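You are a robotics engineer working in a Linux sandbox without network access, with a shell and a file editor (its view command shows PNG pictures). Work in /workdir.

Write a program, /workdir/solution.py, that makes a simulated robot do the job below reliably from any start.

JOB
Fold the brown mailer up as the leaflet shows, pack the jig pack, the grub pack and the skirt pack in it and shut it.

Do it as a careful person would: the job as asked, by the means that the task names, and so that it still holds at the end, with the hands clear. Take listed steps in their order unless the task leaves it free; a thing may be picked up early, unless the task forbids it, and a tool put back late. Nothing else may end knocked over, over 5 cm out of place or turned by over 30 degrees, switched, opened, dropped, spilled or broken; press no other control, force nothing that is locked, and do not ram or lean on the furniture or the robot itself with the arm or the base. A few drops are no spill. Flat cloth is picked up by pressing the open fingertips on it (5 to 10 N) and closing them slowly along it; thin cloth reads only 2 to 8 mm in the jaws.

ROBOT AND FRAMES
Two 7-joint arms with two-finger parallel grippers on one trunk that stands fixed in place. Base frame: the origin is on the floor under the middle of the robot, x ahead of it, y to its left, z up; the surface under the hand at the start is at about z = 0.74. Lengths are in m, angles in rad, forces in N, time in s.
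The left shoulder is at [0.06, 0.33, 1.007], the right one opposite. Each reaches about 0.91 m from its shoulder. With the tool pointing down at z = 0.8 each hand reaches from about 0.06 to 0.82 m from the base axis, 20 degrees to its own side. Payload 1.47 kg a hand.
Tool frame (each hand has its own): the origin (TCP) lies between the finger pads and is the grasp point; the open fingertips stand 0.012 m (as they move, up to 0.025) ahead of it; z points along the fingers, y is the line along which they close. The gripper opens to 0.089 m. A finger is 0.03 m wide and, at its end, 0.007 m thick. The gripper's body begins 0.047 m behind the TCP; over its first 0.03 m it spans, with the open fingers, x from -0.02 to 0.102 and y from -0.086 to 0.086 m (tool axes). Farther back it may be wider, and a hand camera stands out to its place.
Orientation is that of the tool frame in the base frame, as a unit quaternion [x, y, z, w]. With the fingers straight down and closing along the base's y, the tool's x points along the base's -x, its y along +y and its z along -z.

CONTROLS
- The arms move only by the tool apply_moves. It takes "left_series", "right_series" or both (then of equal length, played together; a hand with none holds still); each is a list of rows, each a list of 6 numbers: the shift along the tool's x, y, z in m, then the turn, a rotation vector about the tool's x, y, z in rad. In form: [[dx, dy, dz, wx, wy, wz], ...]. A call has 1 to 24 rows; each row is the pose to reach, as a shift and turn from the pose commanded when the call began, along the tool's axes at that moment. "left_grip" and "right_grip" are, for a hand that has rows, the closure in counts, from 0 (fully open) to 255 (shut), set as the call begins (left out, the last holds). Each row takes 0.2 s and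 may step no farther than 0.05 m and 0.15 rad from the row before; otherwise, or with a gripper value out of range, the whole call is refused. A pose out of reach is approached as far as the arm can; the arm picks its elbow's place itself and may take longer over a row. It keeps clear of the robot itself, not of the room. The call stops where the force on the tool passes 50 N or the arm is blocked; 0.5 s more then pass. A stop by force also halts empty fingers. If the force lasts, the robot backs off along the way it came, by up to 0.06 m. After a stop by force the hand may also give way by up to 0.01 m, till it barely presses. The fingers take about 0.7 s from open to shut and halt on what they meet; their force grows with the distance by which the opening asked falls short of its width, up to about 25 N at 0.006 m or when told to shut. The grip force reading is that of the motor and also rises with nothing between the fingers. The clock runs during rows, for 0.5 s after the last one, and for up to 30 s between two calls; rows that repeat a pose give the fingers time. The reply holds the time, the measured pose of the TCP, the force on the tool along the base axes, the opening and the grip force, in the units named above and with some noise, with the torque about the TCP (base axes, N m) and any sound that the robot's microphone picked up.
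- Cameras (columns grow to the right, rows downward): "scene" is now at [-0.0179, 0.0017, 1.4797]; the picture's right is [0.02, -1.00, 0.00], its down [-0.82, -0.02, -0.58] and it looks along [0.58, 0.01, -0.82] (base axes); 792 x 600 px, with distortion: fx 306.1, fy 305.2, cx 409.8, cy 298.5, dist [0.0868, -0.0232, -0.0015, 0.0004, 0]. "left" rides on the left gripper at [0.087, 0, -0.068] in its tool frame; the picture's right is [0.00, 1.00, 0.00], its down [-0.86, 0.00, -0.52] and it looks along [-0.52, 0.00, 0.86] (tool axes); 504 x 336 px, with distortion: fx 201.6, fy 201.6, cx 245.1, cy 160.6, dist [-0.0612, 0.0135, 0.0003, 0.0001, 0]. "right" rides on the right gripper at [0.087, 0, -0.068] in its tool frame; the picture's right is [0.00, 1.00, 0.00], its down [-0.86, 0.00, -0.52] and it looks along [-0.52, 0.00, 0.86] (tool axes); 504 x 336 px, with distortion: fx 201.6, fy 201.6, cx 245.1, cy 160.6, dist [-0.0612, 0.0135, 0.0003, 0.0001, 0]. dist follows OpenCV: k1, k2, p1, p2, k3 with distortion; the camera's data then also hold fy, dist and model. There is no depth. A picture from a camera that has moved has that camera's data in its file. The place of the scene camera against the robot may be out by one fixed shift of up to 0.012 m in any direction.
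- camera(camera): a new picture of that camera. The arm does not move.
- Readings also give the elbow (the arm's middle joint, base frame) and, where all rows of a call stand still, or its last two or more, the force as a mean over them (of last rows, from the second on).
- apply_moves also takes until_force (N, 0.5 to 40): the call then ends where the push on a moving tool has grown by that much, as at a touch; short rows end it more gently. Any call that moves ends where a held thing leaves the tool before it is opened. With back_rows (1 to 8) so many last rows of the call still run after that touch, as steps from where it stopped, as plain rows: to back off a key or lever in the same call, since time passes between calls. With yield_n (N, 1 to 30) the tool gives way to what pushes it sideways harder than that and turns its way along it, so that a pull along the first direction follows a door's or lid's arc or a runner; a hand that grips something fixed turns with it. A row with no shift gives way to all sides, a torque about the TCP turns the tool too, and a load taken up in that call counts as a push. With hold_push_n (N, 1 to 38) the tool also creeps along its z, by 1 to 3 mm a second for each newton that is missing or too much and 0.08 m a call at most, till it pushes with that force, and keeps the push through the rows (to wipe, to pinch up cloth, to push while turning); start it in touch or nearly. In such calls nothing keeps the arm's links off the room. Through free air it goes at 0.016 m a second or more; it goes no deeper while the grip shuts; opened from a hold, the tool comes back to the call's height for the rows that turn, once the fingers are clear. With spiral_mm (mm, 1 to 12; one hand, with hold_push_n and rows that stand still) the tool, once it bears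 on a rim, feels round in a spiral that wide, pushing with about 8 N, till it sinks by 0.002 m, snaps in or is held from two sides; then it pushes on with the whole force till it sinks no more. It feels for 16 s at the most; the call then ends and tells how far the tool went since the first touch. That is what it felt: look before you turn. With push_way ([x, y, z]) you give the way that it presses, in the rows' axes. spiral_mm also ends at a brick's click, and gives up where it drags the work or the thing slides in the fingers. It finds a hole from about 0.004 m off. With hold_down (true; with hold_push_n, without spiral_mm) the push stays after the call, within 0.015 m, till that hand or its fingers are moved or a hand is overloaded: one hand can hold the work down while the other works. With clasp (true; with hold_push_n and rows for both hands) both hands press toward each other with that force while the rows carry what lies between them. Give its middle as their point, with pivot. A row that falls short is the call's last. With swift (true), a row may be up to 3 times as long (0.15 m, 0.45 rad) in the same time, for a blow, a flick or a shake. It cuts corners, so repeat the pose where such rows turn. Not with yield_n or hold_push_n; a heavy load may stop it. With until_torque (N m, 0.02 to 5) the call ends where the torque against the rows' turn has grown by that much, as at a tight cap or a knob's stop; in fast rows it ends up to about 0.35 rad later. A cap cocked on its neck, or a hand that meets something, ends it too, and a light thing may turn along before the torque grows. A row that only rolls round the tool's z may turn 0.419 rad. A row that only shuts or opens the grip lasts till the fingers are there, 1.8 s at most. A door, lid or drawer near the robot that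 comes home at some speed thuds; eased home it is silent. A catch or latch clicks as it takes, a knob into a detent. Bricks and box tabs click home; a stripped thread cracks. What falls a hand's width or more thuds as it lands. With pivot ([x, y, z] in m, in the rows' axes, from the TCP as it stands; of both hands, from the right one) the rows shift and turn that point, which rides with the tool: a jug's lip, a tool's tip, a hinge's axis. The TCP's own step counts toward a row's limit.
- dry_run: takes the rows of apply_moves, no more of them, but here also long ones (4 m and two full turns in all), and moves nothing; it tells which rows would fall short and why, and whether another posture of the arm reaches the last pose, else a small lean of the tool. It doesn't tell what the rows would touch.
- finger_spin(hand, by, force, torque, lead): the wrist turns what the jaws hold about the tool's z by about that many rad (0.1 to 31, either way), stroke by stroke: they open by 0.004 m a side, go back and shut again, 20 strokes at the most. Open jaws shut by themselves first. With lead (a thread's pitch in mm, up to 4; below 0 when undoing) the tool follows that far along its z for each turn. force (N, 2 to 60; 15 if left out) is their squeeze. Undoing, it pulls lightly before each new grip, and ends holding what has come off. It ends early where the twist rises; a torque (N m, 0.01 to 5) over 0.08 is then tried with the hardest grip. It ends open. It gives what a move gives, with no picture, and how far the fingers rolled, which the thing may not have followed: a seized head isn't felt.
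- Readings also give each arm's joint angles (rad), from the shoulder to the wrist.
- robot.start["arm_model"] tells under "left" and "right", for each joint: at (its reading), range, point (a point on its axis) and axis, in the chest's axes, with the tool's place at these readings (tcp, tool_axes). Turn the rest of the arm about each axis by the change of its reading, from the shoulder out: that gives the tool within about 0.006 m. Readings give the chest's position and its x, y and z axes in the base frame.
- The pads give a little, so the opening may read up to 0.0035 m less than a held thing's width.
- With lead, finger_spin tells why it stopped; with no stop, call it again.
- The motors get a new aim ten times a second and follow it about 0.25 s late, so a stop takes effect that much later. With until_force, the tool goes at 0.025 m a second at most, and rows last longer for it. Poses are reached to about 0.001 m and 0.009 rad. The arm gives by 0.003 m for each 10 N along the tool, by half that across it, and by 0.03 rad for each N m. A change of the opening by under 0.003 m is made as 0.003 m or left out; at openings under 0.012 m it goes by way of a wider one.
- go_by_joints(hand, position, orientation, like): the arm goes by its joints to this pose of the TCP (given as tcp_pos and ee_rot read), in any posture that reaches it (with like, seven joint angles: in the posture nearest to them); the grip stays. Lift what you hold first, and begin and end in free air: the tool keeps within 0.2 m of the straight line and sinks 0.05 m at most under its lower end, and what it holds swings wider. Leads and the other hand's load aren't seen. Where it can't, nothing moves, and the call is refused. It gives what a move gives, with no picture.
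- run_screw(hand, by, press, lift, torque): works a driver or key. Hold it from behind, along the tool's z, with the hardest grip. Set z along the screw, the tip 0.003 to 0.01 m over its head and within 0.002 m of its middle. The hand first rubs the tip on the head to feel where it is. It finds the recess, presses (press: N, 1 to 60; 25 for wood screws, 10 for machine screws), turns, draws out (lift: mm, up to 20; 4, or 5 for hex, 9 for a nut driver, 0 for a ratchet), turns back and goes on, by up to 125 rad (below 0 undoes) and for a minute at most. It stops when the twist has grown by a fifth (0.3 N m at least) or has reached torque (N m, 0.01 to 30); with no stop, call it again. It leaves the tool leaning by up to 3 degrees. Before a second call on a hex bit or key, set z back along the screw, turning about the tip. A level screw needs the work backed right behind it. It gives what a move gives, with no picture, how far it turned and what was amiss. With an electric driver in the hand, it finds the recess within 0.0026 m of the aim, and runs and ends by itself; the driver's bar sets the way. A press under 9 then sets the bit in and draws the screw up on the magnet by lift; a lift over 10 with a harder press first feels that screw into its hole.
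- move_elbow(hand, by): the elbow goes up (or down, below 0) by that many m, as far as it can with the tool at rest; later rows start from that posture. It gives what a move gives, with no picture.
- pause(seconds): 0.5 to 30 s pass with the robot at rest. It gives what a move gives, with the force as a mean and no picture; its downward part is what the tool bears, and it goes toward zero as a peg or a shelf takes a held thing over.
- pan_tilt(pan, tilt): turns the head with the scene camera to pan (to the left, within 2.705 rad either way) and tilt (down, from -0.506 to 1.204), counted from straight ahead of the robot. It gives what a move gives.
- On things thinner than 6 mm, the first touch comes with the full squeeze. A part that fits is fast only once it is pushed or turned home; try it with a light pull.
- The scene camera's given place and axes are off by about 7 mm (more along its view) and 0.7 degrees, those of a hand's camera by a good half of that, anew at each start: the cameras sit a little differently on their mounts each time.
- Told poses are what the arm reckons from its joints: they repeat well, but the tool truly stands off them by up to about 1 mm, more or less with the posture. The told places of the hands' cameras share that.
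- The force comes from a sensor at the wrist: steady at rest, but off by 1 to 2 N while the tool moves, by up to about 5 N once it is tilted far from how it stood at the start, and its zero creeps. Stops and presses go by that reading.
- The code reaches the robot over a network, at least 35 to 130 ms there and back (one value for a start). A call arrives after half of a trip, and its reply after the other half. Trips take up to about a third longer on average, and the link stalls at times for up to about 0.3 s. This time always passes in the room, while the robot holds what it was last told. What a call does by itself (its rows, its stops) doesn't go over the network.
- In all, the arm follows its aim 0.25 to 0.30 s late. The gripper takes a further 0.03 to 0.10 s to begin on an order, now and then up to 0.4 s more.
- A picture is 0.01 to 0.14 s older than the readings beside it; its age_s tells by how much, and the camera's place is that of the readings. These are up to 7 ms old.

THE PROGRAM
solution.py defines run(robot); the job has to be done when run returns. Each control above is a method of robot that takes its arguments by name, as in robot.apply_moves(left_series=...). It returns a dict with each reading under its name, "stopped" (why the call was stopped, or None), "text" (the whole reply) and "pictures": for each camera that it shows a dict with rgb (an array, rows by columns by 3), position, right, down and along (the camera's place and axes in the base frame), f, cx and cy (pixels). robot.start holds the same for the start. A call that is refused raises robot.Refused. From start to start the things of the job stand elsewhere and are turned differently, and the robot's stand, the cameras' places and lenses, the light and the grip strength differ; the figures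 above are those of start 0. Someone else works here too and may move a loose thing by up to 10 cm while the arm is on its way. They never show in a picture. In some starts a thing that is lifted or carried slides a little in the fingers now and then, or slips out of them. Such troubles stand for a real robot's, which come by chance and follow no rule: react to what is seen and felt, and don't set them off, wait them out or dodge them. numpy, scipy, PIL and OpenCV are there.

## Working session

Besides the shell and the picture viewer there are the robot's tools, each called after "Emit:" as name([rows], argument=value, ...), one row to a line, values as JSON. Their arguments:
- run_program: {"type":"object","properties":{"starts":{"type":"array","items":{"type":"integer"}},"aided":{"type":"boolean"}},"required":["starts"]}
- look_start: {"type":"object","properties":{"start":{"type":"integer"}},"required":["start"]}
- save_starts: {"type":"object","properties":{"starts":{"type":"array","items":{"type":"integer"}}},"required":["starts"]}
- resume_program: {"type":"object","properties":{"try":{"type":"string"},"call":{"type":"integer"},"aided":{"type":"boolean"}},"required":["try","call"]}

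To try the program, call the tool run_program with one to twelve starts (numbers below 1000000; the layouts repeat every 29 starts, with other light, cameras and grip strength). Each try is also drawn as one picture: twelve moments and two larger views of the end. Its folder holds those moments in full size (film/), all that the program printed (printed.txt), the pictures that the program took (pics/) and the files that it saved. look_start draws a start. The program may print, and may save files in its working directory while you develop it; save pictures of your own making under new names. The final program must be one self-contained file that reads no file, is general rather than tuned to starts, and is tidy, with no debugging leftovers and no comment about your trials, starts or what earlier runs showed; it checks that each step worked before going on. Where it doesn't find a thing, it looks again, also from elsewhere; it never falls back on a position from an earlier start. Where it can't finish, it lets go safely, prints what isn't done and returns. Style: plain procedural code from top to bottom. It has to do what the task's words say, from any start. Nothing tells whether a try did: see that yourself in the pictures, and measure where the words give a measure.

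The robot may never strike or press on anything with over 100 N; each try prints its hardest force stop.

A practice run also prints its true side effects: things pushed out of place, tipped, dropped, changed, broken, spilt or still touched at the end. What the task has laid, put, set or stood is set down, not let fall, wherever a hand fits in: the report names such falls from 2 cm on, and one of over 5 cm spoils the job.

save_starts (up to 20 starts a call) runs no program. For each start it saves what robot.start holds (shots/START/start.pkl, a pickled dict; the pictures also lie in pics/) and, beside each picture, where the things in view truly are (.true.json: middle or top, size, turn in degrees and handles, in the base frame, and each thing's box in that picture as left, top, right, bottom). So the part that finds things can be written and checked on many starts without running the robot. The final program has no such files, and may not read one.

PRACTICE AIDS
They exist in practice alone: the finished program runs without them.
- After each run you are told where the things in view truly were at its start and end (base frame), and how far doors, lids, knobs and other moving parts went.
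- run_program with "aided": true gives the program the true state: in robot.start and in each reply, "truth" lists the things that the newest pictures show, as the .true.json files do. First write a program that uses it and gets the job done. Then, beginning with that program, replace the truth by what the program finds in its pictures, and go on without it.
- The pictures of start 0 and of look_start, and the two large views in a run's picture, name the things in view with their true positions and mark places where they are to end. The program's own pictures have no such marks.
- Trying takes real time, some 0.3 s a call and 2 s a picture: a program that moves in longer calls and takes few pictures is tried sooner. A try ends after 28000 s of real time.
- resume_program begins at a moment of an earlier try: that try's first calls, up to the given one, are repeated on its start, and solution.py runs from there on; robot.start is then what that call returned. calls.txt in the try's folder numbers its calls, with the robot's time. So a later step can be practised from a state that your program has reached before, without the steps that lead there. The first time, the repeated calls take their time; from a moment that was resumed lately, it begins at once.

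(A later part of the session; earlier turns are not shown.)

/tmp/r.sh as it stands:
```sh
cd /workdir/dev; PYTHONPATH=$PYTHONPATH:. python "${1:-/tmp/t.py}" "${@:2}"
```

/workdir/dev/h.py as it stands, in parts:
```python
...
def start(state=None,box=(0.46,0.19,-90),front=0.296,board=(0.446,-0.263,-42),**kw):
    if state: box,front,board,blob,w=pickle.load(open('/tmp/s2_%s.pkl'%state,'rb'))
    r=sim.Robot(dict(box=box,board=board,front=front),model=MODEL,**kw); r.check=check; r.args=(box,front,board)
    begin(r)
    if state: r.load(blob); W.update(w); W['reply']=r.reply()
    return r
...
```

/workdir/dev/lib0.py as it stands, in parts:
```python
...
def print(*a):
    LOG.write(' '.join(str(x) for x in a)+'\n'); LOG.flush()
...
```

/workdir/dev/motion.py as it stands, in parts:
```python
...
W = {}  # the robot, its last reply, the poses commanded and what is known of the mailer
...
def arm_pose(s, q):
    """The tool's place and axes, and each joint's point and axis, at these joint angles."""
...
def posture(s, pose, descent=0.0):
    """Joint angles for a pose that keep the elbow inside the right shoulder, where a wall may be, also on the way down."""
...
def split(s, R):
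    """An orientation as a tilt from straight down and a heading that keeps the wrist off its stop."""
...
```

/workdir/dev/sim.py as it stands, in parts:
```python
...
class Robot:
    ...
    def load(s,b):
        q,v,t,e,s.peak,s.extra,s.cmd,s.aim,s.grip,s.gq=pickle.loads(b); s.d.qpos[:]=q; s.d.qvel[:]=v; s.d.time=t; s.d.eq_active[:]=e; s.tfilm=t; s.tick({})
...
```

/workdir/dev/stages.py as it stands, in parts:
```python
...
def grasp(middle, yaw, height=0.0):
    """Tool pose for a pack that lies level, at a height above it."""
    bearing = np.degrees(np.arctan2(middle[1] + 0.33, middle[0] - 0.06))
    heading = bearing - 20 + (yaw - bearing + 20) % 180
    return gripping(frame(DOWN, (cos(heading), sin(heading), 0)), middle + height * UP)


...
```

View /workdir/runs/060_start28/film.png

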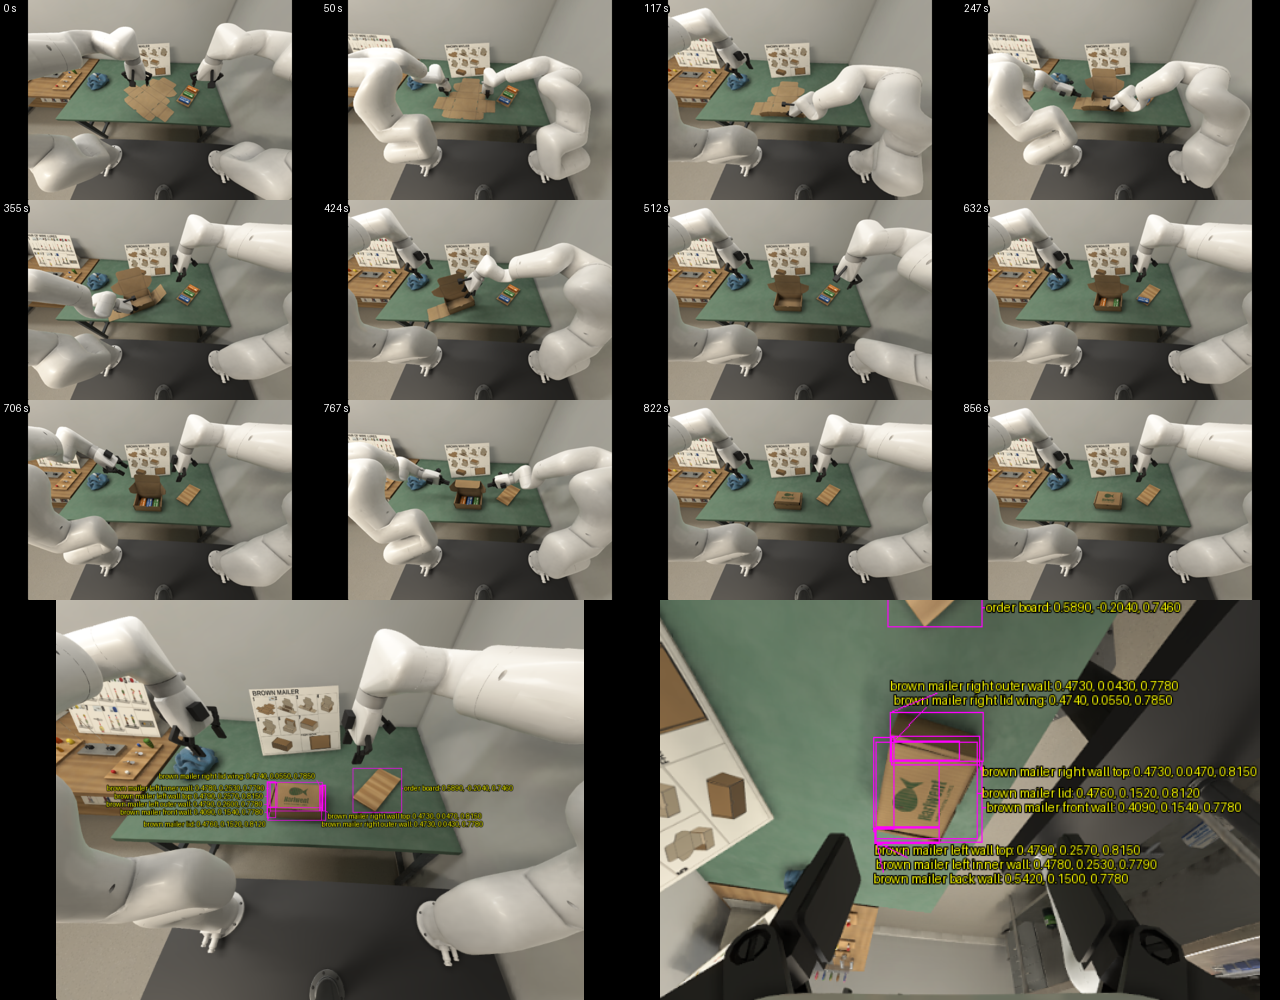

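```bash
cd /workdir; cp solution.py dev/solution_060.py; tail -75 runs/060_start24/calls.txt | cut -c1-200 | head -50; ls runs/060_start24; for d in runs/060_*; do ls $d/pics | wc -l; done | tr '\n' ' '
```

```text
345 521.2 s camera
346 521.3 s camera
347 521.3 s camera
348 524.8 s apply_moves
349 526.1 s apply_moves
350 528.1 s apply_moves
351 531.1 s apply_moves
352 532.2 s pause
353 532.2 s camera
354 533.6 s apply_moves
355 534.7 s pause
356 534.8 s camera
357 537.0 s apply_moves
358 538.0 s pause
359 538.1 s camera
360 540.5 s apply_moves
361 545.9 s apply_moves
362 547.4 s apply_moves
363 548.2 s go_by_joints
364 550.2 s go_by_joints
365 551.2 s pause
366 551.3 s camera
367 551.4 s camera
368 551.5 s camera
369 552.8 s apply_moves
370 553.7 s apply_moves
371 554.5 s apply_moves
372 555.3 s apply_moves
373 556.2 s apply_moves
374 557.5 s apply_moves
375 558.3 s go_by_joints
376 559.1 s go_by_joints
377 560.2 s pause
378 560.2 s camera
379 560.3 s camera
380 560.4 s camera
381 561.9 s apply_moves
382 562.7 s apply_moves
383 563.5 s apply_moves
384 564.4 s apply_moves
385 565.2 s apply_moves
386 566.5 s apply_moves
387 567.3 s go_by_joints
388 568.1 s go_by_joints
389 569.2 s pause
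390 569.2 s camera
391 569.3 s camera
392 569.4 s camera
393 570.7 s apply_moves
394 571.5 s apply_moves
calls.txt
film
film.png
pics
printed.txt
solution.py
296 316 292 312 232 308 296 308 320 292 296 292 
```

```bash
cd /workdir/dev; cat > /tmp/t.py <<'E'
from h import *
r=start()
s=-1; q=np.array([0,0.,0,0,0,1,0]); sh=W['chest']+W['arms']['right']['point'][0]; print(sh)
for j4 in (0.0,0.2,0.3,0.4,0.5,0.6,0.7,0.8,0.9,1.0,1.2):
    q[3]=j4; p,R,pts,ax=arm_pose(s,q); print(j4,np.linalg.norm(pts[4]-sh).round(4),np.linalg.norm(p-0.247*R[:,2]-sh).round(4))
for h in (0,0.03,0.14,0.28):
    pose=grasp(np.array([0.737,-0.256,0.76]),-119,h); q=posture(s,pose); p,R,pts,ax=arm_pose(s,q)
    print(h,q,np.linalg.norm(p-pose[0]).round(4),np.linalg.norm(pose[0]-0.247*pose[1][:,2]-sh).round(4))
for j6 in (0,0.5,1,1.5,2):
    q[5]=j6; p,R,pts,ax=arm_pose(s,q); print(j6,R.T@(p-pts[4]))
import glob,json
for f in sorted(glob.glob('/workdir/shots/*/pics/000_scene.true.json')):
    T={x['name']:x for x in json.load(open(f))['things']}
    print(f.split('/')[3],[round(float(np.hypot(T[n]['centre'][0]-0.06,T[n]['centre'][1]+0.33)),2) for n in T if n.endswith('pack')],end='; ')
E
/tmp/r.sh; sed -n 1,80p sim.py | cut -c1-220
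```

```text
[ 0.06  -0.33   1.007]
0.0 0.6359 0.7024
0.2 0.6455 0.715
0.3 0.6479 0.7187
0.4 0.6488 0.7206
0.5 0.648 0.7208
0.6 0.6455 0.7193
0.7 0.6415 0.716
0.8 0.6359 0.711
0.9 0.6287 0.7042
1.0 0.62 0.6958
1.2 0.5979 0.6739
0 [ 0.1675  1.088  -0.0328  0.8881 -0.0691  1.2397 -0.8886] 0.0 0.7053
0.03 [ 0.1671  1.0542 -0.0316  0.8628 -0.0694  1.2985 -0.8929] 0.0001 0.7068
0.14 [ 0.1754  1.1367 -0.0922  0.4002 -0.012   1.6749 -0.9319] 0.0011 0.723
0.28 [ 0.185   0.9528 -0.1295  0.3764  0.0131  1.8379 -0.9609] 0.0388 0.7663
0 [0.0435 0.0623 0.2469]
0.5 [0.0435 0.0623 0.2469]
1 [0.0435 0.0623 0.2469]
1.5 [0.0435 0.0623 0.2469]
2 [0.0435 0.0623 0.2469]
0 [0.42, 0.47, 0.53]; 1 [0.33, 0.39, 0.46]; 10 [0.51, 0.43, 0.35]; 11 [0.28, 0.35, 0.42]; 12 [0.48, 0.52, 0.56]; 13 [0.38, 0.39, 0.42]; 14 [0.45, 0.53, 0.61]; 15 [0.5, 0.43, 0.35]; 16 [0.42, 0.47, 0.53]; 17 [0.46, 0.53, 0.61]; 18 [0.42, 0.4, 0.39]; 19 [0.52, 0.52, 0.52]; 2 [0.54, 0.46, 0.38]; 3 [0.57, 0.56, 0.55]; 4 [0.54, 0.52, 0.51]; 5 [0.54, 0.48, 0.42]; 6 [0.38, 0.36, 0.36]; 7 [0.53, 0.55, 0.58]; 8 [0.46, 0.43, 0.42]; 9 [0.64, 0.64, 0.65]; """Rough local stand-in for the robot and the mailer (floating hands)."""
import numpy as np, mujoco, cv2, pickle, re
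from scipy.spatial.transform import Rotation as Rot
T=0.0015
EAR=[(0.003,0),(0.071,0),(0.068,0.038),(0.055,0.063),(0.006,0.063),(0.003,0.060)]
WING=[(0.003,0),(0.0045,0.011),(0.009,0.021),(0.0155,0.031),(0.025,0.041),(0.038,0.051),(0.057,0.0635),(0.100,0.0635),(0.1225,0)]
TUCK=[(0,-0.0925),(0.046,-0.0925),(0.060,-0.086),(0.066,-0.072),(0.066,0.072),(0.060,0.086),(0.046,0.0925),(0,0.0925)]
def rect(x0,x1,y0,y1): return [(x0,y0),(x1,y0),(x1,y1),(x0,y1)]
def panels():
    P=[('front wall','base',(-0.0665,0),(0,1,0),rect(-0.0735,0,-0.105,0.105),0.21),
       ('back wall','base',(0.0665,0),(0,-1,0),rect(0,0.0725,-0.105,0.105),0.21),
       ('lid','back wall',(0.0725,0),(0,-1,0),rect(0,0.130,-0.097,0.097),0.194),
       ('tuck flap','lid',(0.130,0),(0,-1,0),TUCK,0.185)]
    for n,s in(('left',1),('right',-1)):
        P+=[(n+' front ear','front wall',(0,s*0.105),(s,0,0),[(-a,s*b) for a,b in EAR],0.068),
            (n+' back ear','back wall',(0,s*0.105),(s,0,0),[(a,s*b) for a,b in EAR],0.068),
            (n+' lid wing','lid',(0,s*0.097),(s,0,0),[(a,s*b) for a,b in WING],0.12),
            (n+' outer wall','base',(0,s*0.108),(s,0,0),rect(-0.068,0.068,0,s*0.073),0.136),
            (n+' wall top',n+' outer wall',(0,s*0.073),(s,0,0),rect(-0.061,0.061,0,s*0.007),0.122),
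            (n+' inner wall',n+' wall top',(0,s*0.007),(s,0,0),rect(-0.061,0.061,0,s*0.0712),0.122)]
    return P
PAN=panels()
def f3(v): return ' '.join('%.6g'%x for x in v)
def build(lay,mu_t=0.4,mu_f=0.65,mu_c=0.4):
    A=[]
    def mesh(n,V): A.append('<mesh name="%s" vertex="%s"/>'%(n,f3(np.ravel(V))))
    def slab(n,poly):
        poly=np.array(poly,float); a=abs(cv2.contourArea((poly*1000).astype(np.float32)))*1e-6
        at='name="%s" class="card" mass="%g"'%(n,a*0.5)
        if len(poly)==4:
            lo,hi=poly.min(0),poly.max(0); return '<geom %s type="box" pos="%s 0" size="%s %g"/>'%(at,f3((lo+hi)/2),f3((hi-lo)/2),T)
        mesh(n,[(x,y,z) for x,y in poly for z in(-T,T)]); return '<geom %s type="mesh" mesh="%s"/>'%(at,n)
    def kids(par):
        s=''
        for n,p,o,ax,poly,L in PAN:
            if p==par: s+='<body name="%s" pos="%s 0"><joint name="%s" axis="%s" range="-100 178" armature="2e-5" damping="0.002" frictionloss="%g"/>%s%s</body>'%(n,f3(o),n,f3(ax),0.08*L,slab(n,poly),kids(n))
        return s
    x,y,yaw=lay['box']
    W='<body name="base" pos="%g %g 0.7415" euler="0 0 %g"><freejoint name="base"/>%s%s</body>'%(x,y,yaw+90,slab('base',rect(-0.0665,0.0665,-0.108,0.108)),kids('base'))
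    x,y,yaw=lay['board']; t=np.radians(yaw)
    W+='<body name="order board" pos="%g %g 0.746" euler="0 0 %g"><freejoint/><geom name="board" type="box" size="0.06 0.12 0.006" mass="0.2" rgba="0.5 0.4 0.3 1"/></body>'%(x,y,yaw)
    for i,(n,c) in enumerate((('jig','0.9 0.4 0.1'),('grub','0.2 0.7 0.2'),('skirt','0.2 0.3 0.9'))):
        W+='<body name="%s pack" pos="%g %g 0.76" euler="0 0 %g"><freejoint name="%s"/><geom name="%s" type="box" size="0.0475 0.023 0.008" mass="0.02" rgba="%s 1"/></body>'%(n,x-(i-1)*0.08*np.sin(t),y+(i-1)*0.08*np.cos(
    E='';U=''
    for s in(1,-1):
        mesh('fin%d'%s,[(x*w,s*y,z) for x in(-1,1) for y,z,w in((-0.0235,0.0605,0.015),(-0.0205,0.0605,0.015),(-0.019,0.059,0.015),(-0.019,0.023,0.015),(-0.0235,0.023,0.015))])
        mesh('rib%d'%s,[(x*0.009,s*y,z) for x in(-1,1) for y,z in((-0.019,0.053),(-0.013,0.053),(0.007,0.002),(0.0,-0.007),(-0.021,0.012))])
    for h,yy in(('left',0.2),('right',-0.2)):
        b='<body name="%s" gravcomp="1">'%h
        for a,k in zip(('1 0 0','0 1 0','0 0 1'),(2000,2000,1800)): b+='<joint type="slide" axis="%s" stiffness="%g" damping="170"/>'%(a,k)
        b+='<joint type="ball" stiffness="80" damping="6" armature="0.1"/><inertial pos="0 0 0" mass="5" diaginertia="0.01 0.01 0.01"/>'
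        mesh(h+'body',[(x*a,y*c,z) for x in(-1,1) for y in(-1,1) for a,c,z in((0.019,0.048,-0.047),(0.021,0.051,-0.075),(0.036,0.045,-0.11),(0.037,0.037,-0.15))])
        b+='<geom class="hand" name="%s body" type="mesh" mesh="%sbody" rgba=".9 .9 .9 1"/>'%(h,h)
        b+='<geom class="hand" name="%s box" type="box" pos="-0.047 0 -0.102" size="0.013 0.02 0.023" rgba=".7 .7 .7 1"/>'%h
        b+='<geom class="hand" name="%s camera" type="box" pos="0.086 0 -0.073" size="0.016 0.013 0.013"/><geom class="hand" name="%s bracket" type="box" pos="0.055 0 -0.082" size="0.03 0.008 0.004"/>'%(h,h)
        b+='<geom class="hand" name="%s wrist" type="cylinder" pos="0 0 -0.22" size="0.047 0.07" rgba=".9 .9 .9 1"/>'%h
        for s in(1,-1):
            n='%s%d'%(h,s)
            b+='<body gravcomp="1" pos="0 %g -0.0909"><joint name="%sd" axis="%d 0 0" armature="0.005" damping="0.3"/><geom class="hand" name="%s knuckle" type="capsule" fromto="0 0 0 0 %g 0.042" size="0.007"/>'%(s*0.035
            b+='<geom class="hand" name="%s elbow" type="box" pos="0 %g 0.022" size="0.012 0.006 0.012" euler="%g 0 0"/>'%(n,s*0.026,-s*40)
            b+='<body gravcomp="1" pos="0 %g 0.042039"><joint name="%sf" axis="%d 0 0" armature="0.005"/><geom class="hand" name="%s pad" type="box" pos="0 %g 0.042" size="0.015 0.002 0.019"/><geom class="hand" name="%s 
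            b+='<body gravcomp="1" pos="0 %g -0.0759"><joint name="%si" axis="%d 0 0" armature="0.005"/><geom class="hand" name="%s link" type="box" pos="0 %g 0.021" size="0.015 0.005 0.032" euler="%g 0 0"/></body>'%(s*0
            E+='<joint joint1="%sf" joint2="%sd" solref="0.003 1" solimp="0.99 0.999 0.001"/><joint joint1="%si" joint2="%sd" solref="0.003 1"/>'%(n,n,n,n)
        E+='<joint joint1="%s1d" joint2="%s-1d" solref="0.003 1" solimp="0.99 0.999 0.001"/>'%(h,h)
        U+='<position joint="%s1d" kp="42" forcerange="-2.6 2.6"/>'%h
        W+=b+'</body>'
    for n,s in(('left',1),('right',-1)):
        E+='<connect name="%s latch" body1="%s inner wall" body2="base" anchor="0 %g 0" active="false" solref="0.01 1"/>'%(n,n,s*0.072)
    fx=lay.get('front',0.28)
    xml='''<mujoco><option timestep="0.001" integrator="implicitfast" cone="elliptic" impratio="20"/><default><geom solref="0.004 1" solimp="0.95 0.99 0.001" friction="%g" contype="1" conaffinity="7"/>
    <default class="card"><geom rgba="0.75 0.58 0.40 1" friction="%g"/></default><default class="hand"><geom rgba=".25 .25 .25 1" mass="0.02" friction="%g" priority="1" contype="2" conaffinity="1"/></default></default>
    <asset>%s</asset><worldbody><geom name="table" type="box" pos="%g 0.2 0.72" size="0.35 0.7 0.02" rgba=".355 .45 .387 1" priority="1"/><geom name="platform" type="box" pos="-0.147 0 0.72" size="0.3 0.6 0.02" rgba=".15
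        n=m.geom(g).name
        if re.match(r'right(1|-1)? (body|box|camera|bracket|wrist|knuckle|elbow|pad|finger|rib|link)',n): m.geom_contype[g]=4; m.geom_conaffinity[g]=3
        elif m.geom_contype[g]==2: m.geom_conaffinity[g]=5
        if re.search(r' (body|box|camera|bracket|wrist|knuckle|elbow|link)$',m.geom(g).name): pass
```

```bash
cd /workdir/runs; grep -l "no pack is between\|has moved\|does not stay\|slipped" */log.txt */printed.txt | cut -d/ -f1 | sort -u | tr '\n' ' '; echo; grep -h "TROUBLE" 05*/log.txt | cut -d' ' -f3- | sed 's/ [A-Za-z]*[=(].*//' | sort | uniq -c | sort -rn | head -20; for r in 059_start9 059_start31 059_start40; do echo == $r; grep -B4 -A9 "TROUBLE no pack" $r/log.txt | cut -c1-170 | grep -v "fit \|seen \["; done
```

```text
056_start10 056_start14 056_start19 056_start4 057_start1 058_start9 059_start31 059_start40 059_start9 060_start21 060_start28 
     10 TROUBLE left hand out of reach, approached as far as the arm can: row 1
      7 TROUBLE no pack is between the fingers 
      1 TROUBLE the mailer has moved 
      1 TROUBLE the mailer could not be pressed down
      1 TROUBLE the jig pack lies askew in the mailer 
      1 TROUBLE stopped in row 19
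      1 TROUBLE stopped in row 12
      1 TROUBLE right hand out of reach, approached as far as the arm can: row 5
      1 TROUBLE no pack is between the fingers
== 059_start9
503.8 #335 pack gripped 0.046 [-0.82  0.2   0.17] jig(0.682,-0.176,0.76,-175,0) elbowR[ 0.32 -0.27  1.14]
   NOTE #338 heard : thud
511.5 #339 pack over 0.0398 [0.  0.1 0.1] jig(0.497,-0.063,0.748,-36,0)
511.5 #339 TROUBLE no pack is between the fingers 
525.4 #349 NOT DONE pack the jig pack 
536.8 #355 pack gripped 0.046 [-0.86 -0.14  0.38] jig(0.497,-0.064,0.748,-36,0)
542.7 #358 pack over 0.046 [-0.8  0.1 -0.5] jig(-0.021,0.026,0.15,1,17)
543.7 #362 unmoved [0. 0. 0.] 
547.3 #363 pack down 0.046 [-2.2 -1.1  4.3] bro(0.504,0.152,0.741,0,0) jig(0.008,0.055,0.018,0,16) elbowR[ 0.24 -0.16  1.18]
555.8 #368 packs {'jig': ([0.01, 0.06, 0.011], 0), 'grub': None, 'skirt': None} jig(0.008,0.057,0.011,0,0)
== 059_start31
533.4 #351 DONE fold the left side wall 
543.4 #356 pack gripped 0.046 [-0.2  0.5  2.1] jig(0.604,-0.318,0.76,93,0)
547.9 #359 TROUBLE no pack is between the fingers jig(0.597,-0.293,0.76,82,0)
562.5 #369 NOT DONE pack the jig pack 
572.0 #374 pack gripped 0.046 [-0.54  0.28  0.68] jig(0.597,-0.294,0.76,81,0)
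577.9 #377 pack over 0.046 [-1.2  0.1 -0.2] jig(-0.022,0.026,0.154,0,16)
579.0 #381 unmoved [0. 0. 0.] 
582.7 #382 pack down 0.046 [-0.82  0.48 -0.28] jig(0.007,0.057,0.018,0,16) elbowR[ 0.29 -0.22  1.16]
590.1 #387 packs {'jig': ([0.008, 0.06, 0.011], 0), 'grub': None, 'skirt': None} jig(0.007,0.059,0.011,1,0) elbowR[ 0.16 -0.29  1.28]
== 059_start40
614.9 #403 DONE pack the grub pack 
624.4 #408 pack gripped 0.0456 [0.06 0.1  0.58] 
   NOTE #409 heard : thud
629.0 #411 TROUBLE no pack is between the fingers 
643.6 #421 NOT DONE pack the skirt pack 
653.2 #426 pack gripped 0.0456 [-0.51  0.05  0.25] ski(0.475,-0.259,0.76,-100,0)
659.2 #429 pack over 0.0456 [-0.2  0.8  0. ] ski(-0.024,0.001,0.151,0,0) elbowR[ 0.25 -0.24  1.22]
660.2 #433 unmoved [0. 0. 0.] 
664.0 #434 pack down 0.0456 [-0.6  0.6  1. ] ski(0.006,0.002,0.012,0,0)
671.7 #439 packs {'jig': ([0.01, 0.061, 0.011], 0), 'grub': None, 'skirt': ([0.008, 0.001, 0.011], 0)} 
```

```bash
cd /workdir/runs; for r in 056_start10 056_start14 056_start19 056_start4 057_start1 058_start9; do echo == $r; grep -B2 -A3 "TROUBLE" $r/log.txt | cut -c1-170 | grep -v "fit \|seen \[" | head -12; done; for s in 21 28; do echo == $s; awk '$2>500 && $2<720' 060_start$s/calls.txt | awk '{printf "%s:%s:%s ",$1,$2,substr($4,1,2)}'; echo; done | cut -c1-2400
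```

```text
== 056_start10
472.5 #300 pack gripped 0.046 [-0.14 -0.63  0.39] jig(0.546,-0.187,0.76,97,0)
478.9 #304 pack over 0.0396 [-0.3  0.1  0.1] jig(0.548,-0.18,0.76,103,0)
478.9 #304 TROUBLE no pack is between the fingers 
492.9 #314 NOT DONE pack the jig pack 
--
787.9 #506 tuck (53, 118) [0.7 0.8 1.2] [ 0.4 -0.7  1.9] bro(0.385,0.17,0.741,-16,0) TF=112
   NOTE #507 left hand out of reach, approached as far as the arm can : row 1 (row 1: the arm would meet the robot's body; short by 0.004 m and 0.017 rad)
788.7 #507 TROUBLE left hand out of reach, approached as far as the arm can: row 1 (row 1: the arm would meet the robot's body; short by 0.004 m and 0.017 rad) bro(0.384,
   NOTE #509 left hand out of reach, approached as far as the arm can : row 1 (row 1: the arm would meet the robot's body; short by 0.014 m and 0.0 rad)
   NOTE #511 left hand out of reach, approached as far as the arm can : row 1 (row 1: the arm would meet the robot's body; short by 0.016 m and 0.0 rad)
real 1853 s
== 056_start14
   NOTE #392 heard : thud
605.0 #395 pack over 0.04 [-0.7  0.4 -0.6] ski(0.664,-0.249,0.76,-78,0)
605.0 #395 TROUBLE no pack is between the fingers 
619.5 #405 NOT DONE pack the skirt pack 
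--
831.1 #540 tuck (76, 102) [0.9 0.5 3.8] [ 3.2 -3.8  6.6] bro(0.412,0.17,0.741,-17,0) jig(0.008,0.061,0.011,-1,0) lid=41
   NOTE #541 left hand out of reach, approached as far as the arm can : row 1 (row 1: the arm would meet the robot's body; short by 0.019 m and 0.0 rad)
831.9 #541 TROUBLE left hand out of reach, approached as far as the arm can: row 1 (row 1: the arm would meet the robot's body; short by 0.019 m and 0.0 rad) bro(0.408,0.
   NOTE #543 left hand out of reach, approached as far as the arm can : row 1 (row 1: the arm would meet the robot's body; short by 0.018 m and 0.0 rad)
   NOTE #545 left hand out of reach, approached as far as the arm can : row 1 (row 1: the arm would meet the robot's body; short by 0.018 m and 0.0 rad)
real 1994 s
== 056_start19
555.1 #362 pack gripped 0.0432 [-1.2  0.2 10.5] ski(0.564,-0.173,0.76,10,0)
563.4 #366 pack over 0.0395 [-0.7  0.4  0.4] ski(0.561,-0.176,0.76,11,0)
563.4 #366 TROUBLE no pack is between the fingers 
577.7 #376 NOT DONE pack the skirt pack 
--
782.1 #511 tuck (76, 102) [-0.4  1.8  3.2] [ 2.7 -2.9  6.6] bro(0.411,0.174,0.741,-19,0) lid=40
   NOTE #512 left hand out of reach, approached as far as the arm can : row 1 (row 1: the arm would meet the robot's body; short by 0.017 m and 0.0 rad)
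782.9 #512 TROUBLE left hand out of reach, approached as far as the arm can: row 1 (row 1: the arm would meet the robot's body; short by 0.017 m and 0.0 rad) bro(0.406,0.
   NOTE #514 left hand out of reach, approached as far as the arm can : row 1 (row 1: the arm would meet the robot's body; short by 0.018 m and 0.0 rad)
   NOTE #516 left hand out of reach, approached as far as the arm can : row 1 (row 1: the arm would meet the robot's body; short by 0.017 m and 0.0 rad)
real 1890 s
== 056_start4
   NOTE #321 heard : thud
531.2 #324 pack over 0.0394 [-0.3  0.4  0.6] jig(0.586,-0.201,0.76,172,0)
531.2 #324 TROUBLE no pack is between the fingers 
545.6 #334 NOT DONE pack the jig pack 
--
858.5 #529 tuck (76, 102) [-0.   1.6  4.7] [ 3.4 -4.6  7.9] bro(0.419,0.169,0.741,-17,0) lid=45 TF=111
   NOTE #530 left hand out of reach, approached as far as the arm can : row 1 (row 1: the arm would meet the robot's body; short by 0.013 m and 0.0 rad)
860.2 #530 TROUBLE left hand out of reach, approached as far as the arm can: row 1 (row 1: the arm would meet the robot's body; short by 0.013 m and 0.0 rad) bro(0.413,0.
   NOTE #532 left hand out of reach, approached as far as the arm can : row 1 (row 1: the arm would meet the robot's body; short by 0.018 m and 0.0 rad)
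   NOTE #534 left hand out of reach, approached as far as the arm can : row 1 (row 1: the arm would meet the robot's body; short by 0.018 m and 0.0 rad)
real 2152 s
== 057_start1
736.6 #461 resumed elbowL[0.08 0.33 1.3 ] elbowR[ 0.12 -0.3   1.3 ]
741.8 #466 unmoved [  0.    0.2 -12. ] bro(0.487,0.372,0.742,-11,0) jig(0.467,0.208,0.748,0,0) gru(0.465,0.093,0.748,1,0) ski(0.466,0.15,0.748,0,0) RLW=-9 RWT=95 RFE=90 R
741.8 #466 TROUBLE the mailer has moved 
754.4 #477 NOT DONE tuck the flap in 
== 058_start9
542.4 #362 pack gripped 0.0464 [-1.  -0.2  0.6] gru(0.693,-0.256,0.76,-173,0)
549.8 #366 pack over 0.0398 [-1.1  0.1  0.4] gru(0.716,-0.258,0.76,-154,0)
549.8 #366 TROUBLE no pack is between the fingers 
563.2 #376 NOT DONE pack the grub pack 
== 21
320:500.6:ap 321:505.9:ap 322:507.8:ap 323:512.6:go 324:513.9:go 325:515.2:go 326:516.4:pa 327:516.5:ca 328:516.6:ca 329:516.7:ca 330:519.8:go 331:520.9:pa 332:521.0:ca 333:522.9:ap 334:524.7:ap 335:526.6:ap 336:529.7:go 337:532.0:ap 338:533.0:pa 339:533.2:ca 340:533.4:ca 341:533.5:ca 342:537.0:ap 343:538.6:ap 344:540.7:ap 345:543.6:ap 346:544.6:pa 347:544.8:ca 348:547.0:ap 349:552.5:ap 350:553.9:ap 351:554.8:go 352:556.5:go 353:557.6:pa 354:557.7:ca 355:557.9:ca 356:558.0:ca 357:561.0:go 358:562.1:pa 359:562.2:ca 360:564.1:ap 361:565.7:ap 362:567.3:ap 363:568.1:ap 364:571.0:go 365:572.3:ap 366:573.8:ap 367:579.6:ap 368:580.9:ap 369:581.8:go 370:584.6:go 371:585.7:pa 372:585.8:ca 373:585.9:ca 374:586.0:ca 375:589.0:go 376:590.3:pa 377:590.4:ca 378:592.3:ap 379:594.1:ap 380:596.0:ap 381:599.1:go 382:601.3:ap 383:602.4:pa 384:602.5:ca 385:602.6:ca 386:602.7:ca 387:606.2:ap 388:607.6:ap 389:609.7:ap 390:612.7:ap 391:613.8:pa 392:613.9:ca 393:616.1:ap 394:617.2:pa 395:617.3:ca 396:619.2:ap 397:620.3:pa 398:620.4:ca 399:622.9:ap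 400:628.4:ap 401:629.8:ap 402:630.7:go 403:632.7:go 404:633.8:pa 405:633.9:ca 406:634.0:ca 407:634.1:ca 408:637.5:go 409:638.6:pa 410:638.7:ca 411:640.8:ap 412:643.2:ap 413:645.1:ap 414:647.9:go 415:650.1:ap 416:651.2:pa 417:651.3:ca 418:651.4:ca 419:651.5:ca 420:655.0:ap 421:656.9:ap 422:659.0:ap 423:662.1:ap 424:663.2:pa 425:663.3:ca 426:665.5:ap 427:670.9:ap 428:672.4:ap 429:673.2:go 430:675.3:go 431:676.4:pa 432:676.5:ca 433:676.6:ca 434:677.0:ca 435:681.9:ap 436:683.0:pa 437:683.1:ca 438:683.2:ca 439:683.3:ca 440:685.0:ap 441:687.0:ap 442:691.7:ap 443:694.0:ap 444:695.5:ap 445:697.3:ap 446:701.4:ap 447:702.6:go 448:703.7:go 449:704.8:pa 450:704.9:ca 451:705.0:ca 452:705.1:ca 453:707.2:ap 454:708.3:pa 455:708.6:ca 456:708.7:ca 457:708.9:ca 458:710.2:ap 459:712.4:ap 460:717.9:ap 
== 28
320:501.5:go 321:502.8:go 322:504.1:go 323:505.2:pa 324:505.3:ca 325:505.4:ca 326:505.5:ca 327:511.1:go 328:512.2:pa 329:512.3:ca 330:512.4:ca 331:515.2:go 332:516.3:pa 333:516.4:ca 334:518.3:ap 335:520.1:ap 336:522.0:ap 337:524.1:go 338:527.2:ap 339:528.3:pa 340:528.3:ca 341:528.4:ca 342:528.5:ca 343:532.1:ap 344:533.5:ap 345:536.3:ap 346:539.2:ap 347:540.2:pa 348:540.4:ca 349:542.5:ap 350:548.0:ap 351:549.5:ap 352:550.4:go 353:552.2:go 354:553.3:pa 355:553.4:ca 356:553.5:ca 357:553.7:ca 358:557.4:go 359:558.5:pa 360:558.5:ca 361:560.4:ap 362:562.3:ap 363:564.1:ap 364:566.3:go 365:569.2:ap 366:570.3:pa 367:570.4:ca 368:570.5:ca 369:570.5:ca 370:574.3:ap 371:575.7:ap 372:577.9:ap 373:580.9:ap 374:582.0:pa 375:582.1:ca 376:584.3:ap 377:585.4:pa 378:585.5:ca 379:587.5:ap 380:588.6:pa 381:588.7:ca 382:591.1:ap 383:596.7:ap 384:598.3:ap 385:599.1:go 386:601.2:go 387:602.2:pa 388:602.3:ca 389:602.5:ca 390:602.5:ca 391:606.4:go 392:607.5:pa 393:607.5:ca 394:609.5:ap 395:611.3:ap 396:613.1:ap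 397:614.6:go 398:616.5:go 399:617.7:ap 400:619.3:ap 401:625.8:ap 402:627.0:ap 403:627.9:go 404:630.7:go 405:631.8:pa 406:631.8:ca 407:632.0:ca 408:632.0:ca 409:636.0:go 410:637.1:pa 411:637.2:ca 412:639.1:ap 413:640.7:ap 414:642.6:ap 415:644.6:go 416:647.5:ap 417:648.6:pa 418:648.6:ca 419:648.8:ca 420:648.9:ca 421:653.4:ap 422:654.8:ap 423:656.8:ap 424:660.0:ap 425:661.0:pa 426:661.1:ca 427:663.3:ap 428:668.9:ap 429:670.3:ap 430:671.1:go 431:673.2:go 432:674.3:pa 433:674.4:ca 434:674.5:ca 435:674.6:ca 436:679.4:ap 437:680.5:pa 438:680.6:ca 439:680.7:ca 440:680.8:ca 441:682.5:ap 442:684.7:ap 443:689.3:ap 444:691.4:ap 445:692.8:ap 446:694.6:ap 447:699.1:ap 448:700.3:go 449:701.4:go 450:702.5:pa 451:702.6:ca 452:702.7:ca 453:702.8:ca 454:705.0:ap 455:706.1:pa 456:706.2:ca 457:706.3:ca 458:706.4:ca 459:707.7:ap 460:709.9:ap 461:715.4:ap 462:718.0:ap 
```

```bash
cd /workdir/runs; for d in 05[689]_*; do echo -n "$d: "; grep -o "\(jig\|gru\|ski\|ord\)(0\.[0-9]*,-0\.[0-9]*,[^)]*)" $d/log.txt | python -c "
import sys
L={}
for l in sys.stdin:
    n=l[:3]; v=eval(l[3:]); 
    if v[0]<0.15 or v[2]>0.765: continue
    if n in L and (abs(v[0]-L[n][0])+abs(v[1]-L[n][1])>0.012): print(n,L[n],'->',v,end='; ')
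    L[n]=v
print()"; done 2>&1 | grep "\->" | cut -c1-260; echo; grep -h "unmoved" 05[689]_*/log.txt | grep -v "\[0. 0. 0.\]" | cut -c1-120 | head; for s in 23 25; do awk '{printf "%s:%s ",$2,substr($4,1,2)}' 060_start$s/calls.txt | cut -c1-1300; echo; done
```

```text
058_start9: gru (0.693, -0.256, 0.76, -173, 0) -> (0.716, -0.258, 0.76, -154, 0); 
059_start31: jig (0.604, -0.318, 0.76, 93, 0) -> (0.597, -0.293, 0.76, 82, 0); 
059_start9: jig (0.682, -0.176, 0.76, -175, 0) -> (0.497, -0.063, 0.748, -36, 0); 

142.2 #101 unmoved [0.01 0.   0.  ] bro(0.467,0.17,0.741,20,0) FW=84 RLW=1
6.0:go 8.0:go 9.2:pa 9.2:ca 9.3:ca 11.3:go 15.9:go 17.0:pa 17.1:ca 17.2:ca 17.3:ca 21.0:ap 22.1:pa 22.2:ca 22.4:ca 22.4:ca 24.1:ap 25.8:ap 27.0:ap 28.2:ap 29.5:ap 30.7:ap 31.9:ap 33.2:ap 34.8:ap 40.0:ap 41.8:ap 44.6:ap 45.6:go 46.5:go 47.6:pa 47.6:ca 47.8:ca 47.9:ca 50.6:ap 51.7:pa 51.8:ca 51.9:ca 52.0:ca 53.7:ap 55.3:ap 56.5:ap 57.4:ap 60.4:ap 62.0:ap 64.9:ap 65.8:go 66.6:go 67.7:pa 67.8:ca 67.9:ca 68.0:ca 70.9:ap 72.0:pa 72.0:ca 72.2:ca 72.3:ca 74.1:ap 76.2:ap 77.4:ap 79.8:ap 82.9:ap 85.1:ap 88.9:ap 90.4:ap 91.8:ap 93.2:ap 97.8:pa 100.1:ap 101.1:ap 102.5:ap 105.7:ap 106.6:go 108.3:go 109.4:pa 109.5:ca 109.6:ca 109.7:ca 115.0:ap 116.1:pa 116.2:ca 116.3:ca 116.4:ca 118.3:ap 120.1:ap 121.5:ap 123.6:ap 125.8:ap 126.9:pa 127.0:ca 127.1:ca 127.2:ca 132.0:ap 133.4:ap 136.0:ap 137.5:ap 139.7:ap 140.5:ap 142.3:ap 143.9:ap 148.9:ap 150.0:pa 150.1:ca 150.2:ca 150.3:ca 152.2:ap 154.3:ap 155.7:ap 161.1:ap 162.2:ap 164.8:ap 166.0:ap 167.6:ap 172.9:ap 173.8:go 175.2:go 176.3:pa 176.4:ca 176.6:ca 176.7:ca 178.4:ap 179.5:pa 179.6:ca 179.7:ca 179.8:ca 181.7:ap 183.5:ap 184.8:ap 189.2:ap 191.1:ap 193.7:ap 197.9:ap 199.3:ap 200.8:ap 202.2:ap 203.6:ap 208.2:pa 212.4:ap 213.5:ap 215.7:ap 221.1:ap 222.4:go 223.3:go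 224.4:pa 224.5:ca 224.7:ca 224.8:ca 230.3:ap 231.4:pa 231.5:ca 231.6:ca 231.7:ca 233.6

5.8:go 8.1:go 9.2:pa 9.3:ca 9.5:ca 11.6:go 16.2:go 17.3:pa 17.4:ca 17.6:ca 17.7:ca 21.4:ap 22.5:pa 22.6:ca 22.7:ca 22.8:ca 25.3:ap 26.9:ap 28.2:ap 29.1:ap 33.8:ap 36.2:ap 39.2:ap 41.0:go 41.9:go 43.0:pa 43.1:ca 43.2:ca 43.3:ca 46.2:ap 47.3:pa 47.4:ca 47.5:ca 47.6:ca 49.3:ap 50.9:ap 52.2:ap 53.4:ap 54.6:ap 55.9:ap 57.1:ap 58.3:ap 59.6:ap 60.8:ap 62.0:ap 63.3:ap 64.5:ap 65.7:ap 66.7:ap 69.8:ap 71.4:ap 74.2:ap 75.1:go 75.9:go 77.0:pa 77.1:ca 77.3:ca 77.4:ca 80.2:ap 81.3:pa 81.4:ca 81.5:ca 81.6:ca 83.5:ap 85.5:ap 86.8:ap 89.3:ap 92.3:ap 94.6:ap 98.4:ap 99.8:ap 101.3:ap 102.7:ap 107.3:pa 109.5:ap 110.6:ap 112.2:ap 115.4:ap 116.2:go 118.0:go 119.1:pa 119.2:ca 119.4:ca 119.5:ca 124.6:ap 125.7:pa 125.8:ca 126.0:ca 126.1:ca 128.0:ap 129.8:ap 131.2:ap 132.4:ap 134.7:ap 135.8:pa 135.9:ca 136.0:ca 136.1:ca 140.7:ap 142.3:ap 144.2:ap 145.6:ap 147.8:ap 148.7:ap 150.3:ap 151.9:ap 156.9:ap 158.0:pa 158.1:ca 158.2:ca 158.3:ca 160.2:ap 162.2:ap 163.7:ap 169.1:ap 170.2:ap 173.6:ap 174.8:ap 176.2:ap 181.5:ap 182.4:go 183.8:go 184.9:pa 185.0:ca 185.1:ca 185.2:ca 186.9:ap 188.1:pa 188.2:ca 188.3:ca 188.4:ca 190.2:ap 192.1:ap 193.3:ap 197.7:ap 200.3:ap 202.8:ap 207.0:ap 208.4:ap 209.9:ap 211.3:ap 212.7:ap 214.0:ap 218.6:pa 223.0:ap 224.0:ap 225.6:ap 230.3:ap 231.4:go 232.4:go 233.5:pa 233.6:ca 233.8:ca
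```

Emit:
save_starts(starts=[1000,1001,1002,1003,1004,1005,1006,1007,1008,1009,1010,1011,1012,1013,1014,1015,1016,1017,1018,1019])

```text
shots/1000: start.pkl, pics/000_scene.true.json, pics/000_right.true.json, pics/000_left.true.json
shots/1001: start.pkl, pics/000_scene.true.json, pics/000_right.true.json, pics/000_left.true.json
shots/1002: start.pkl, pics/000_scene.true.json, pics/000_right.true.json, pics/000_left.true.json
shots/1003: start.pkl, pics/000_scene.true.json, pics/000_right.true.json, pics/000_left.true.json
shots/1004: start.pkl, pics/000_scene.true.json, pics/000_right.true.json, pics/000_left.true.json
shots/1005: start.pkl, pics/000_scene.true.json, pics/000_right.true.json, pics/000_left.true.json
shots/1006: start.pkl, pics/000_scene.true.json, pics/000_right.true.json, pics/000_left.true.json
shots/1007: start.pkl, pics/000_scene.true.json, pics/000_right.true.json, pics/000_left.true.json
shots/1008: start.pkl, pics/000_scene.true.json, pics/000_right.true.json, pics/000_left.true.json
shots/1009: start.pkl, pics/000_scene.true.json, pics/000_right.true.json, pics/000_left.true.json
shots/1010: start.pkl, pics/000_scene.true.json, pics/000_right.true.json, pics/000_left.true.json
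shots/1011: start.pkl, pics/000_scene.true.json, pics/000_right.true.json, pics/000_left.true.json
shots/1012: start.pkl, pics/000_scene.true.json, pics/000_right.true.json, pics/000_left.true.json
shots/1013: start.pkl, pics/000_scene.true.json, pics/000_right.true.json, pics/000_left.true.json
shots/1014: start.pkl, pics/000_scene.true.json, pics/000_right.true.json, pics/000_left.true.json
shots/1015: start.pkl, pics/000_scene.true.json, pics/000_right.true.json, pics/000_left.true.json
shots/1016: start.pkl, pics/000_scene.true.json, pics/000_right.true.json, pics/000_left.true.json
shots/1017: start.pkl, pics/000_scene.true.json, pics/000_right.true.json, pics/000_left.true.json
shots/1018: start.pkl, pics/000_scene.true.json, pics/000_right.true.json, pics/000_left.true.json
shots/1019: start.pkl, pics/000_scene.true.json, pics/000_right.true.json, pics/000_left.true.json
```

Emit:
save_starts(starts=[1020,1021,1022,1023,1024,1025,1026,1027,1028,1029,1030,1031,1032,1033,1034,1035,1036,1037,1038,1039])

```text
shots/1020: start.pkl, pics/000_scene.true.json, pics/000_right.true.json, pics/000_left.true.json
shots/1021: start.pkl, pics/000_scene.true.json, pics/000_right.true.json, pics/000_left.true.json
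shots/1022: start.pkl, pics/000_scene.true.json, pics/000_right.true.json, pics/000_left.true.json
shots/1023: start.pkl, pics/000_scene.true.json, pics/000_right.true.json, pics/000_left.true.json
shots/1024: start.pkl, pics/000_scene.true.json, pics/000_right.true.json, pics/000_left.true.json
shots/1025: start.pkl, pics/000_scene.true.json, pics/000_right.true.json, pics/000_left.true.json
shots/1026: start.pkl, pics/000_scene.true.json, pics/000_right.true.json, pics/000_left.true.json
shots/1027: start.pkl, pics/000_scene.true.json, pics/000_right.true.json, pics/000_left.true.json
shots/1028: start.pkl, pics/000_scene.true.json, pics/000_right.true.json, pics/000_left.true.json
shots/1029: start.pkl, pics/000_scene.true.json, pics/000_right.true.json, pics/000_left.true.json
shots/1030: start.pkl, pics/000_scene.true.json, pics/000_right.true.json, pics/000_left.true.json
shots/1031: start.pkl, pics/000_scene.true.json, pics/000_right.true.json, pics/000_left.true.json
shots/1032: start.pkl, pics/000_scene.true.json, pics/000_right.true.json, pics/000_left.true.json
shots/1033: start.pkl, pics/000_scene.true.json, pics/000_right.true.json, pics/000_left.true.json
shots/1034: start.pkl, pics/000_scene.true.json, pics/000_right.true.json, pics/000_left.true.json
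shots/1035: start.pkl, pics/000_scene.true.json, pics/000_right.true.json, pics/000_left.true.json
shots/1036: start.pkl, pics/000_scene.true.json, pics/000_right.true.json, pics/000_left.true.json
shots/1037: start.pkl, pics/000_scene.true.json, pics/000_right.true.json, pics/000_left.true.json
shots/1038: start.pkl, pics/000_scene.true.json, pics/000_right.true.json, pics/000_left.true.json
shots/1039: start.pkl, pics/000_scene.true.json, pics/000_right.true.json, pics/000_left.true.json
```

Emit:
save_starts(starts=[1040,1041,1042,1043,1044,1045,1046,1047,1048,1049,1050,1051,1052,1053,1054,1055,1056,1057,1058,1059])

```text
shots/1040: start.pkl, pics/000_scene.true.json, pics/000_right.true.json, pics/000_left.true.json
shots/1041: start.pkl, pics/000_scene.true.json, pics/000_right.true.json, pics/000_left.true.json
shots/1042: start.pkl, pics/000_scene.true.json, pics/000_right.true.json, pics/000_left.true.json
shots/1043: start.pkl, pics/000_scene.true.json, pics/000_right.true.json, pics/000_left.true.json
shots/1044: start.pkl, pics/000_scene.true.json, pics/000_right.true.json, pics/000_left.true.json
shots/1045: start.pkl, pics/000_scene.true.json, pics/000_right.true.json, pics/000_left.true.json
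shots/1046: start.pkl, pics/000_scene.true.json, pics/000_right.true.json, pics/000_left.true.json
shots/1047: start.pkl, pics/000_scene.true.json, pics/000_right.true.json, pics/000_left.true.json
shots/1048: start.pkl, pics/000_scene.true.json, pics/000_right.true.json, pics/000_left.true.json
shots/1049: start.pkl, pics/000_scene.true.json, pics/000_right.true.json, pics/000_left.true.json
shots/1050: start.pkl, pics/000_scene.true.json, pics/000_right.true.json, pics/000_left.true.json
shots/1051: start.pkl, pics/000_scene.true.json, pics/000_right.true.json, pics/000_left.true.json
shots/1052: start.pkl, pics/000_scene.true.json, pics/000_right.true.json, pics/000_left.true.json
shots/1053: start.pkl, pics/000_scene.true.json, pics/000_right.true.json, pics/000_left.true.json
shots/1054: start.pkl, pics/000_scene.true.json, pics/000_right.true.json, pics/000_left.true.json
shots/1055: start.pkl, pics/000_scene.true.json, pics/000_right.true.json, pics/000_left.true.json
shots/1056: start.pkl, pics/000_scene.true.json, pics/000_right.true.json, pics/000_left.true.json
shots/1057: start.pkl, pics/000_scene.true.json, pics/000_right.true.json, pics/000_left.true.json
shots/1058: start.pkl, pics/000_scene.true.json, pics/000_right.true.json, pics/000_left.true.json
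shots/1059: start.pkl, pics/000_scene.true.json, pics/000_right.true.json, pics/000_left.true.json
```

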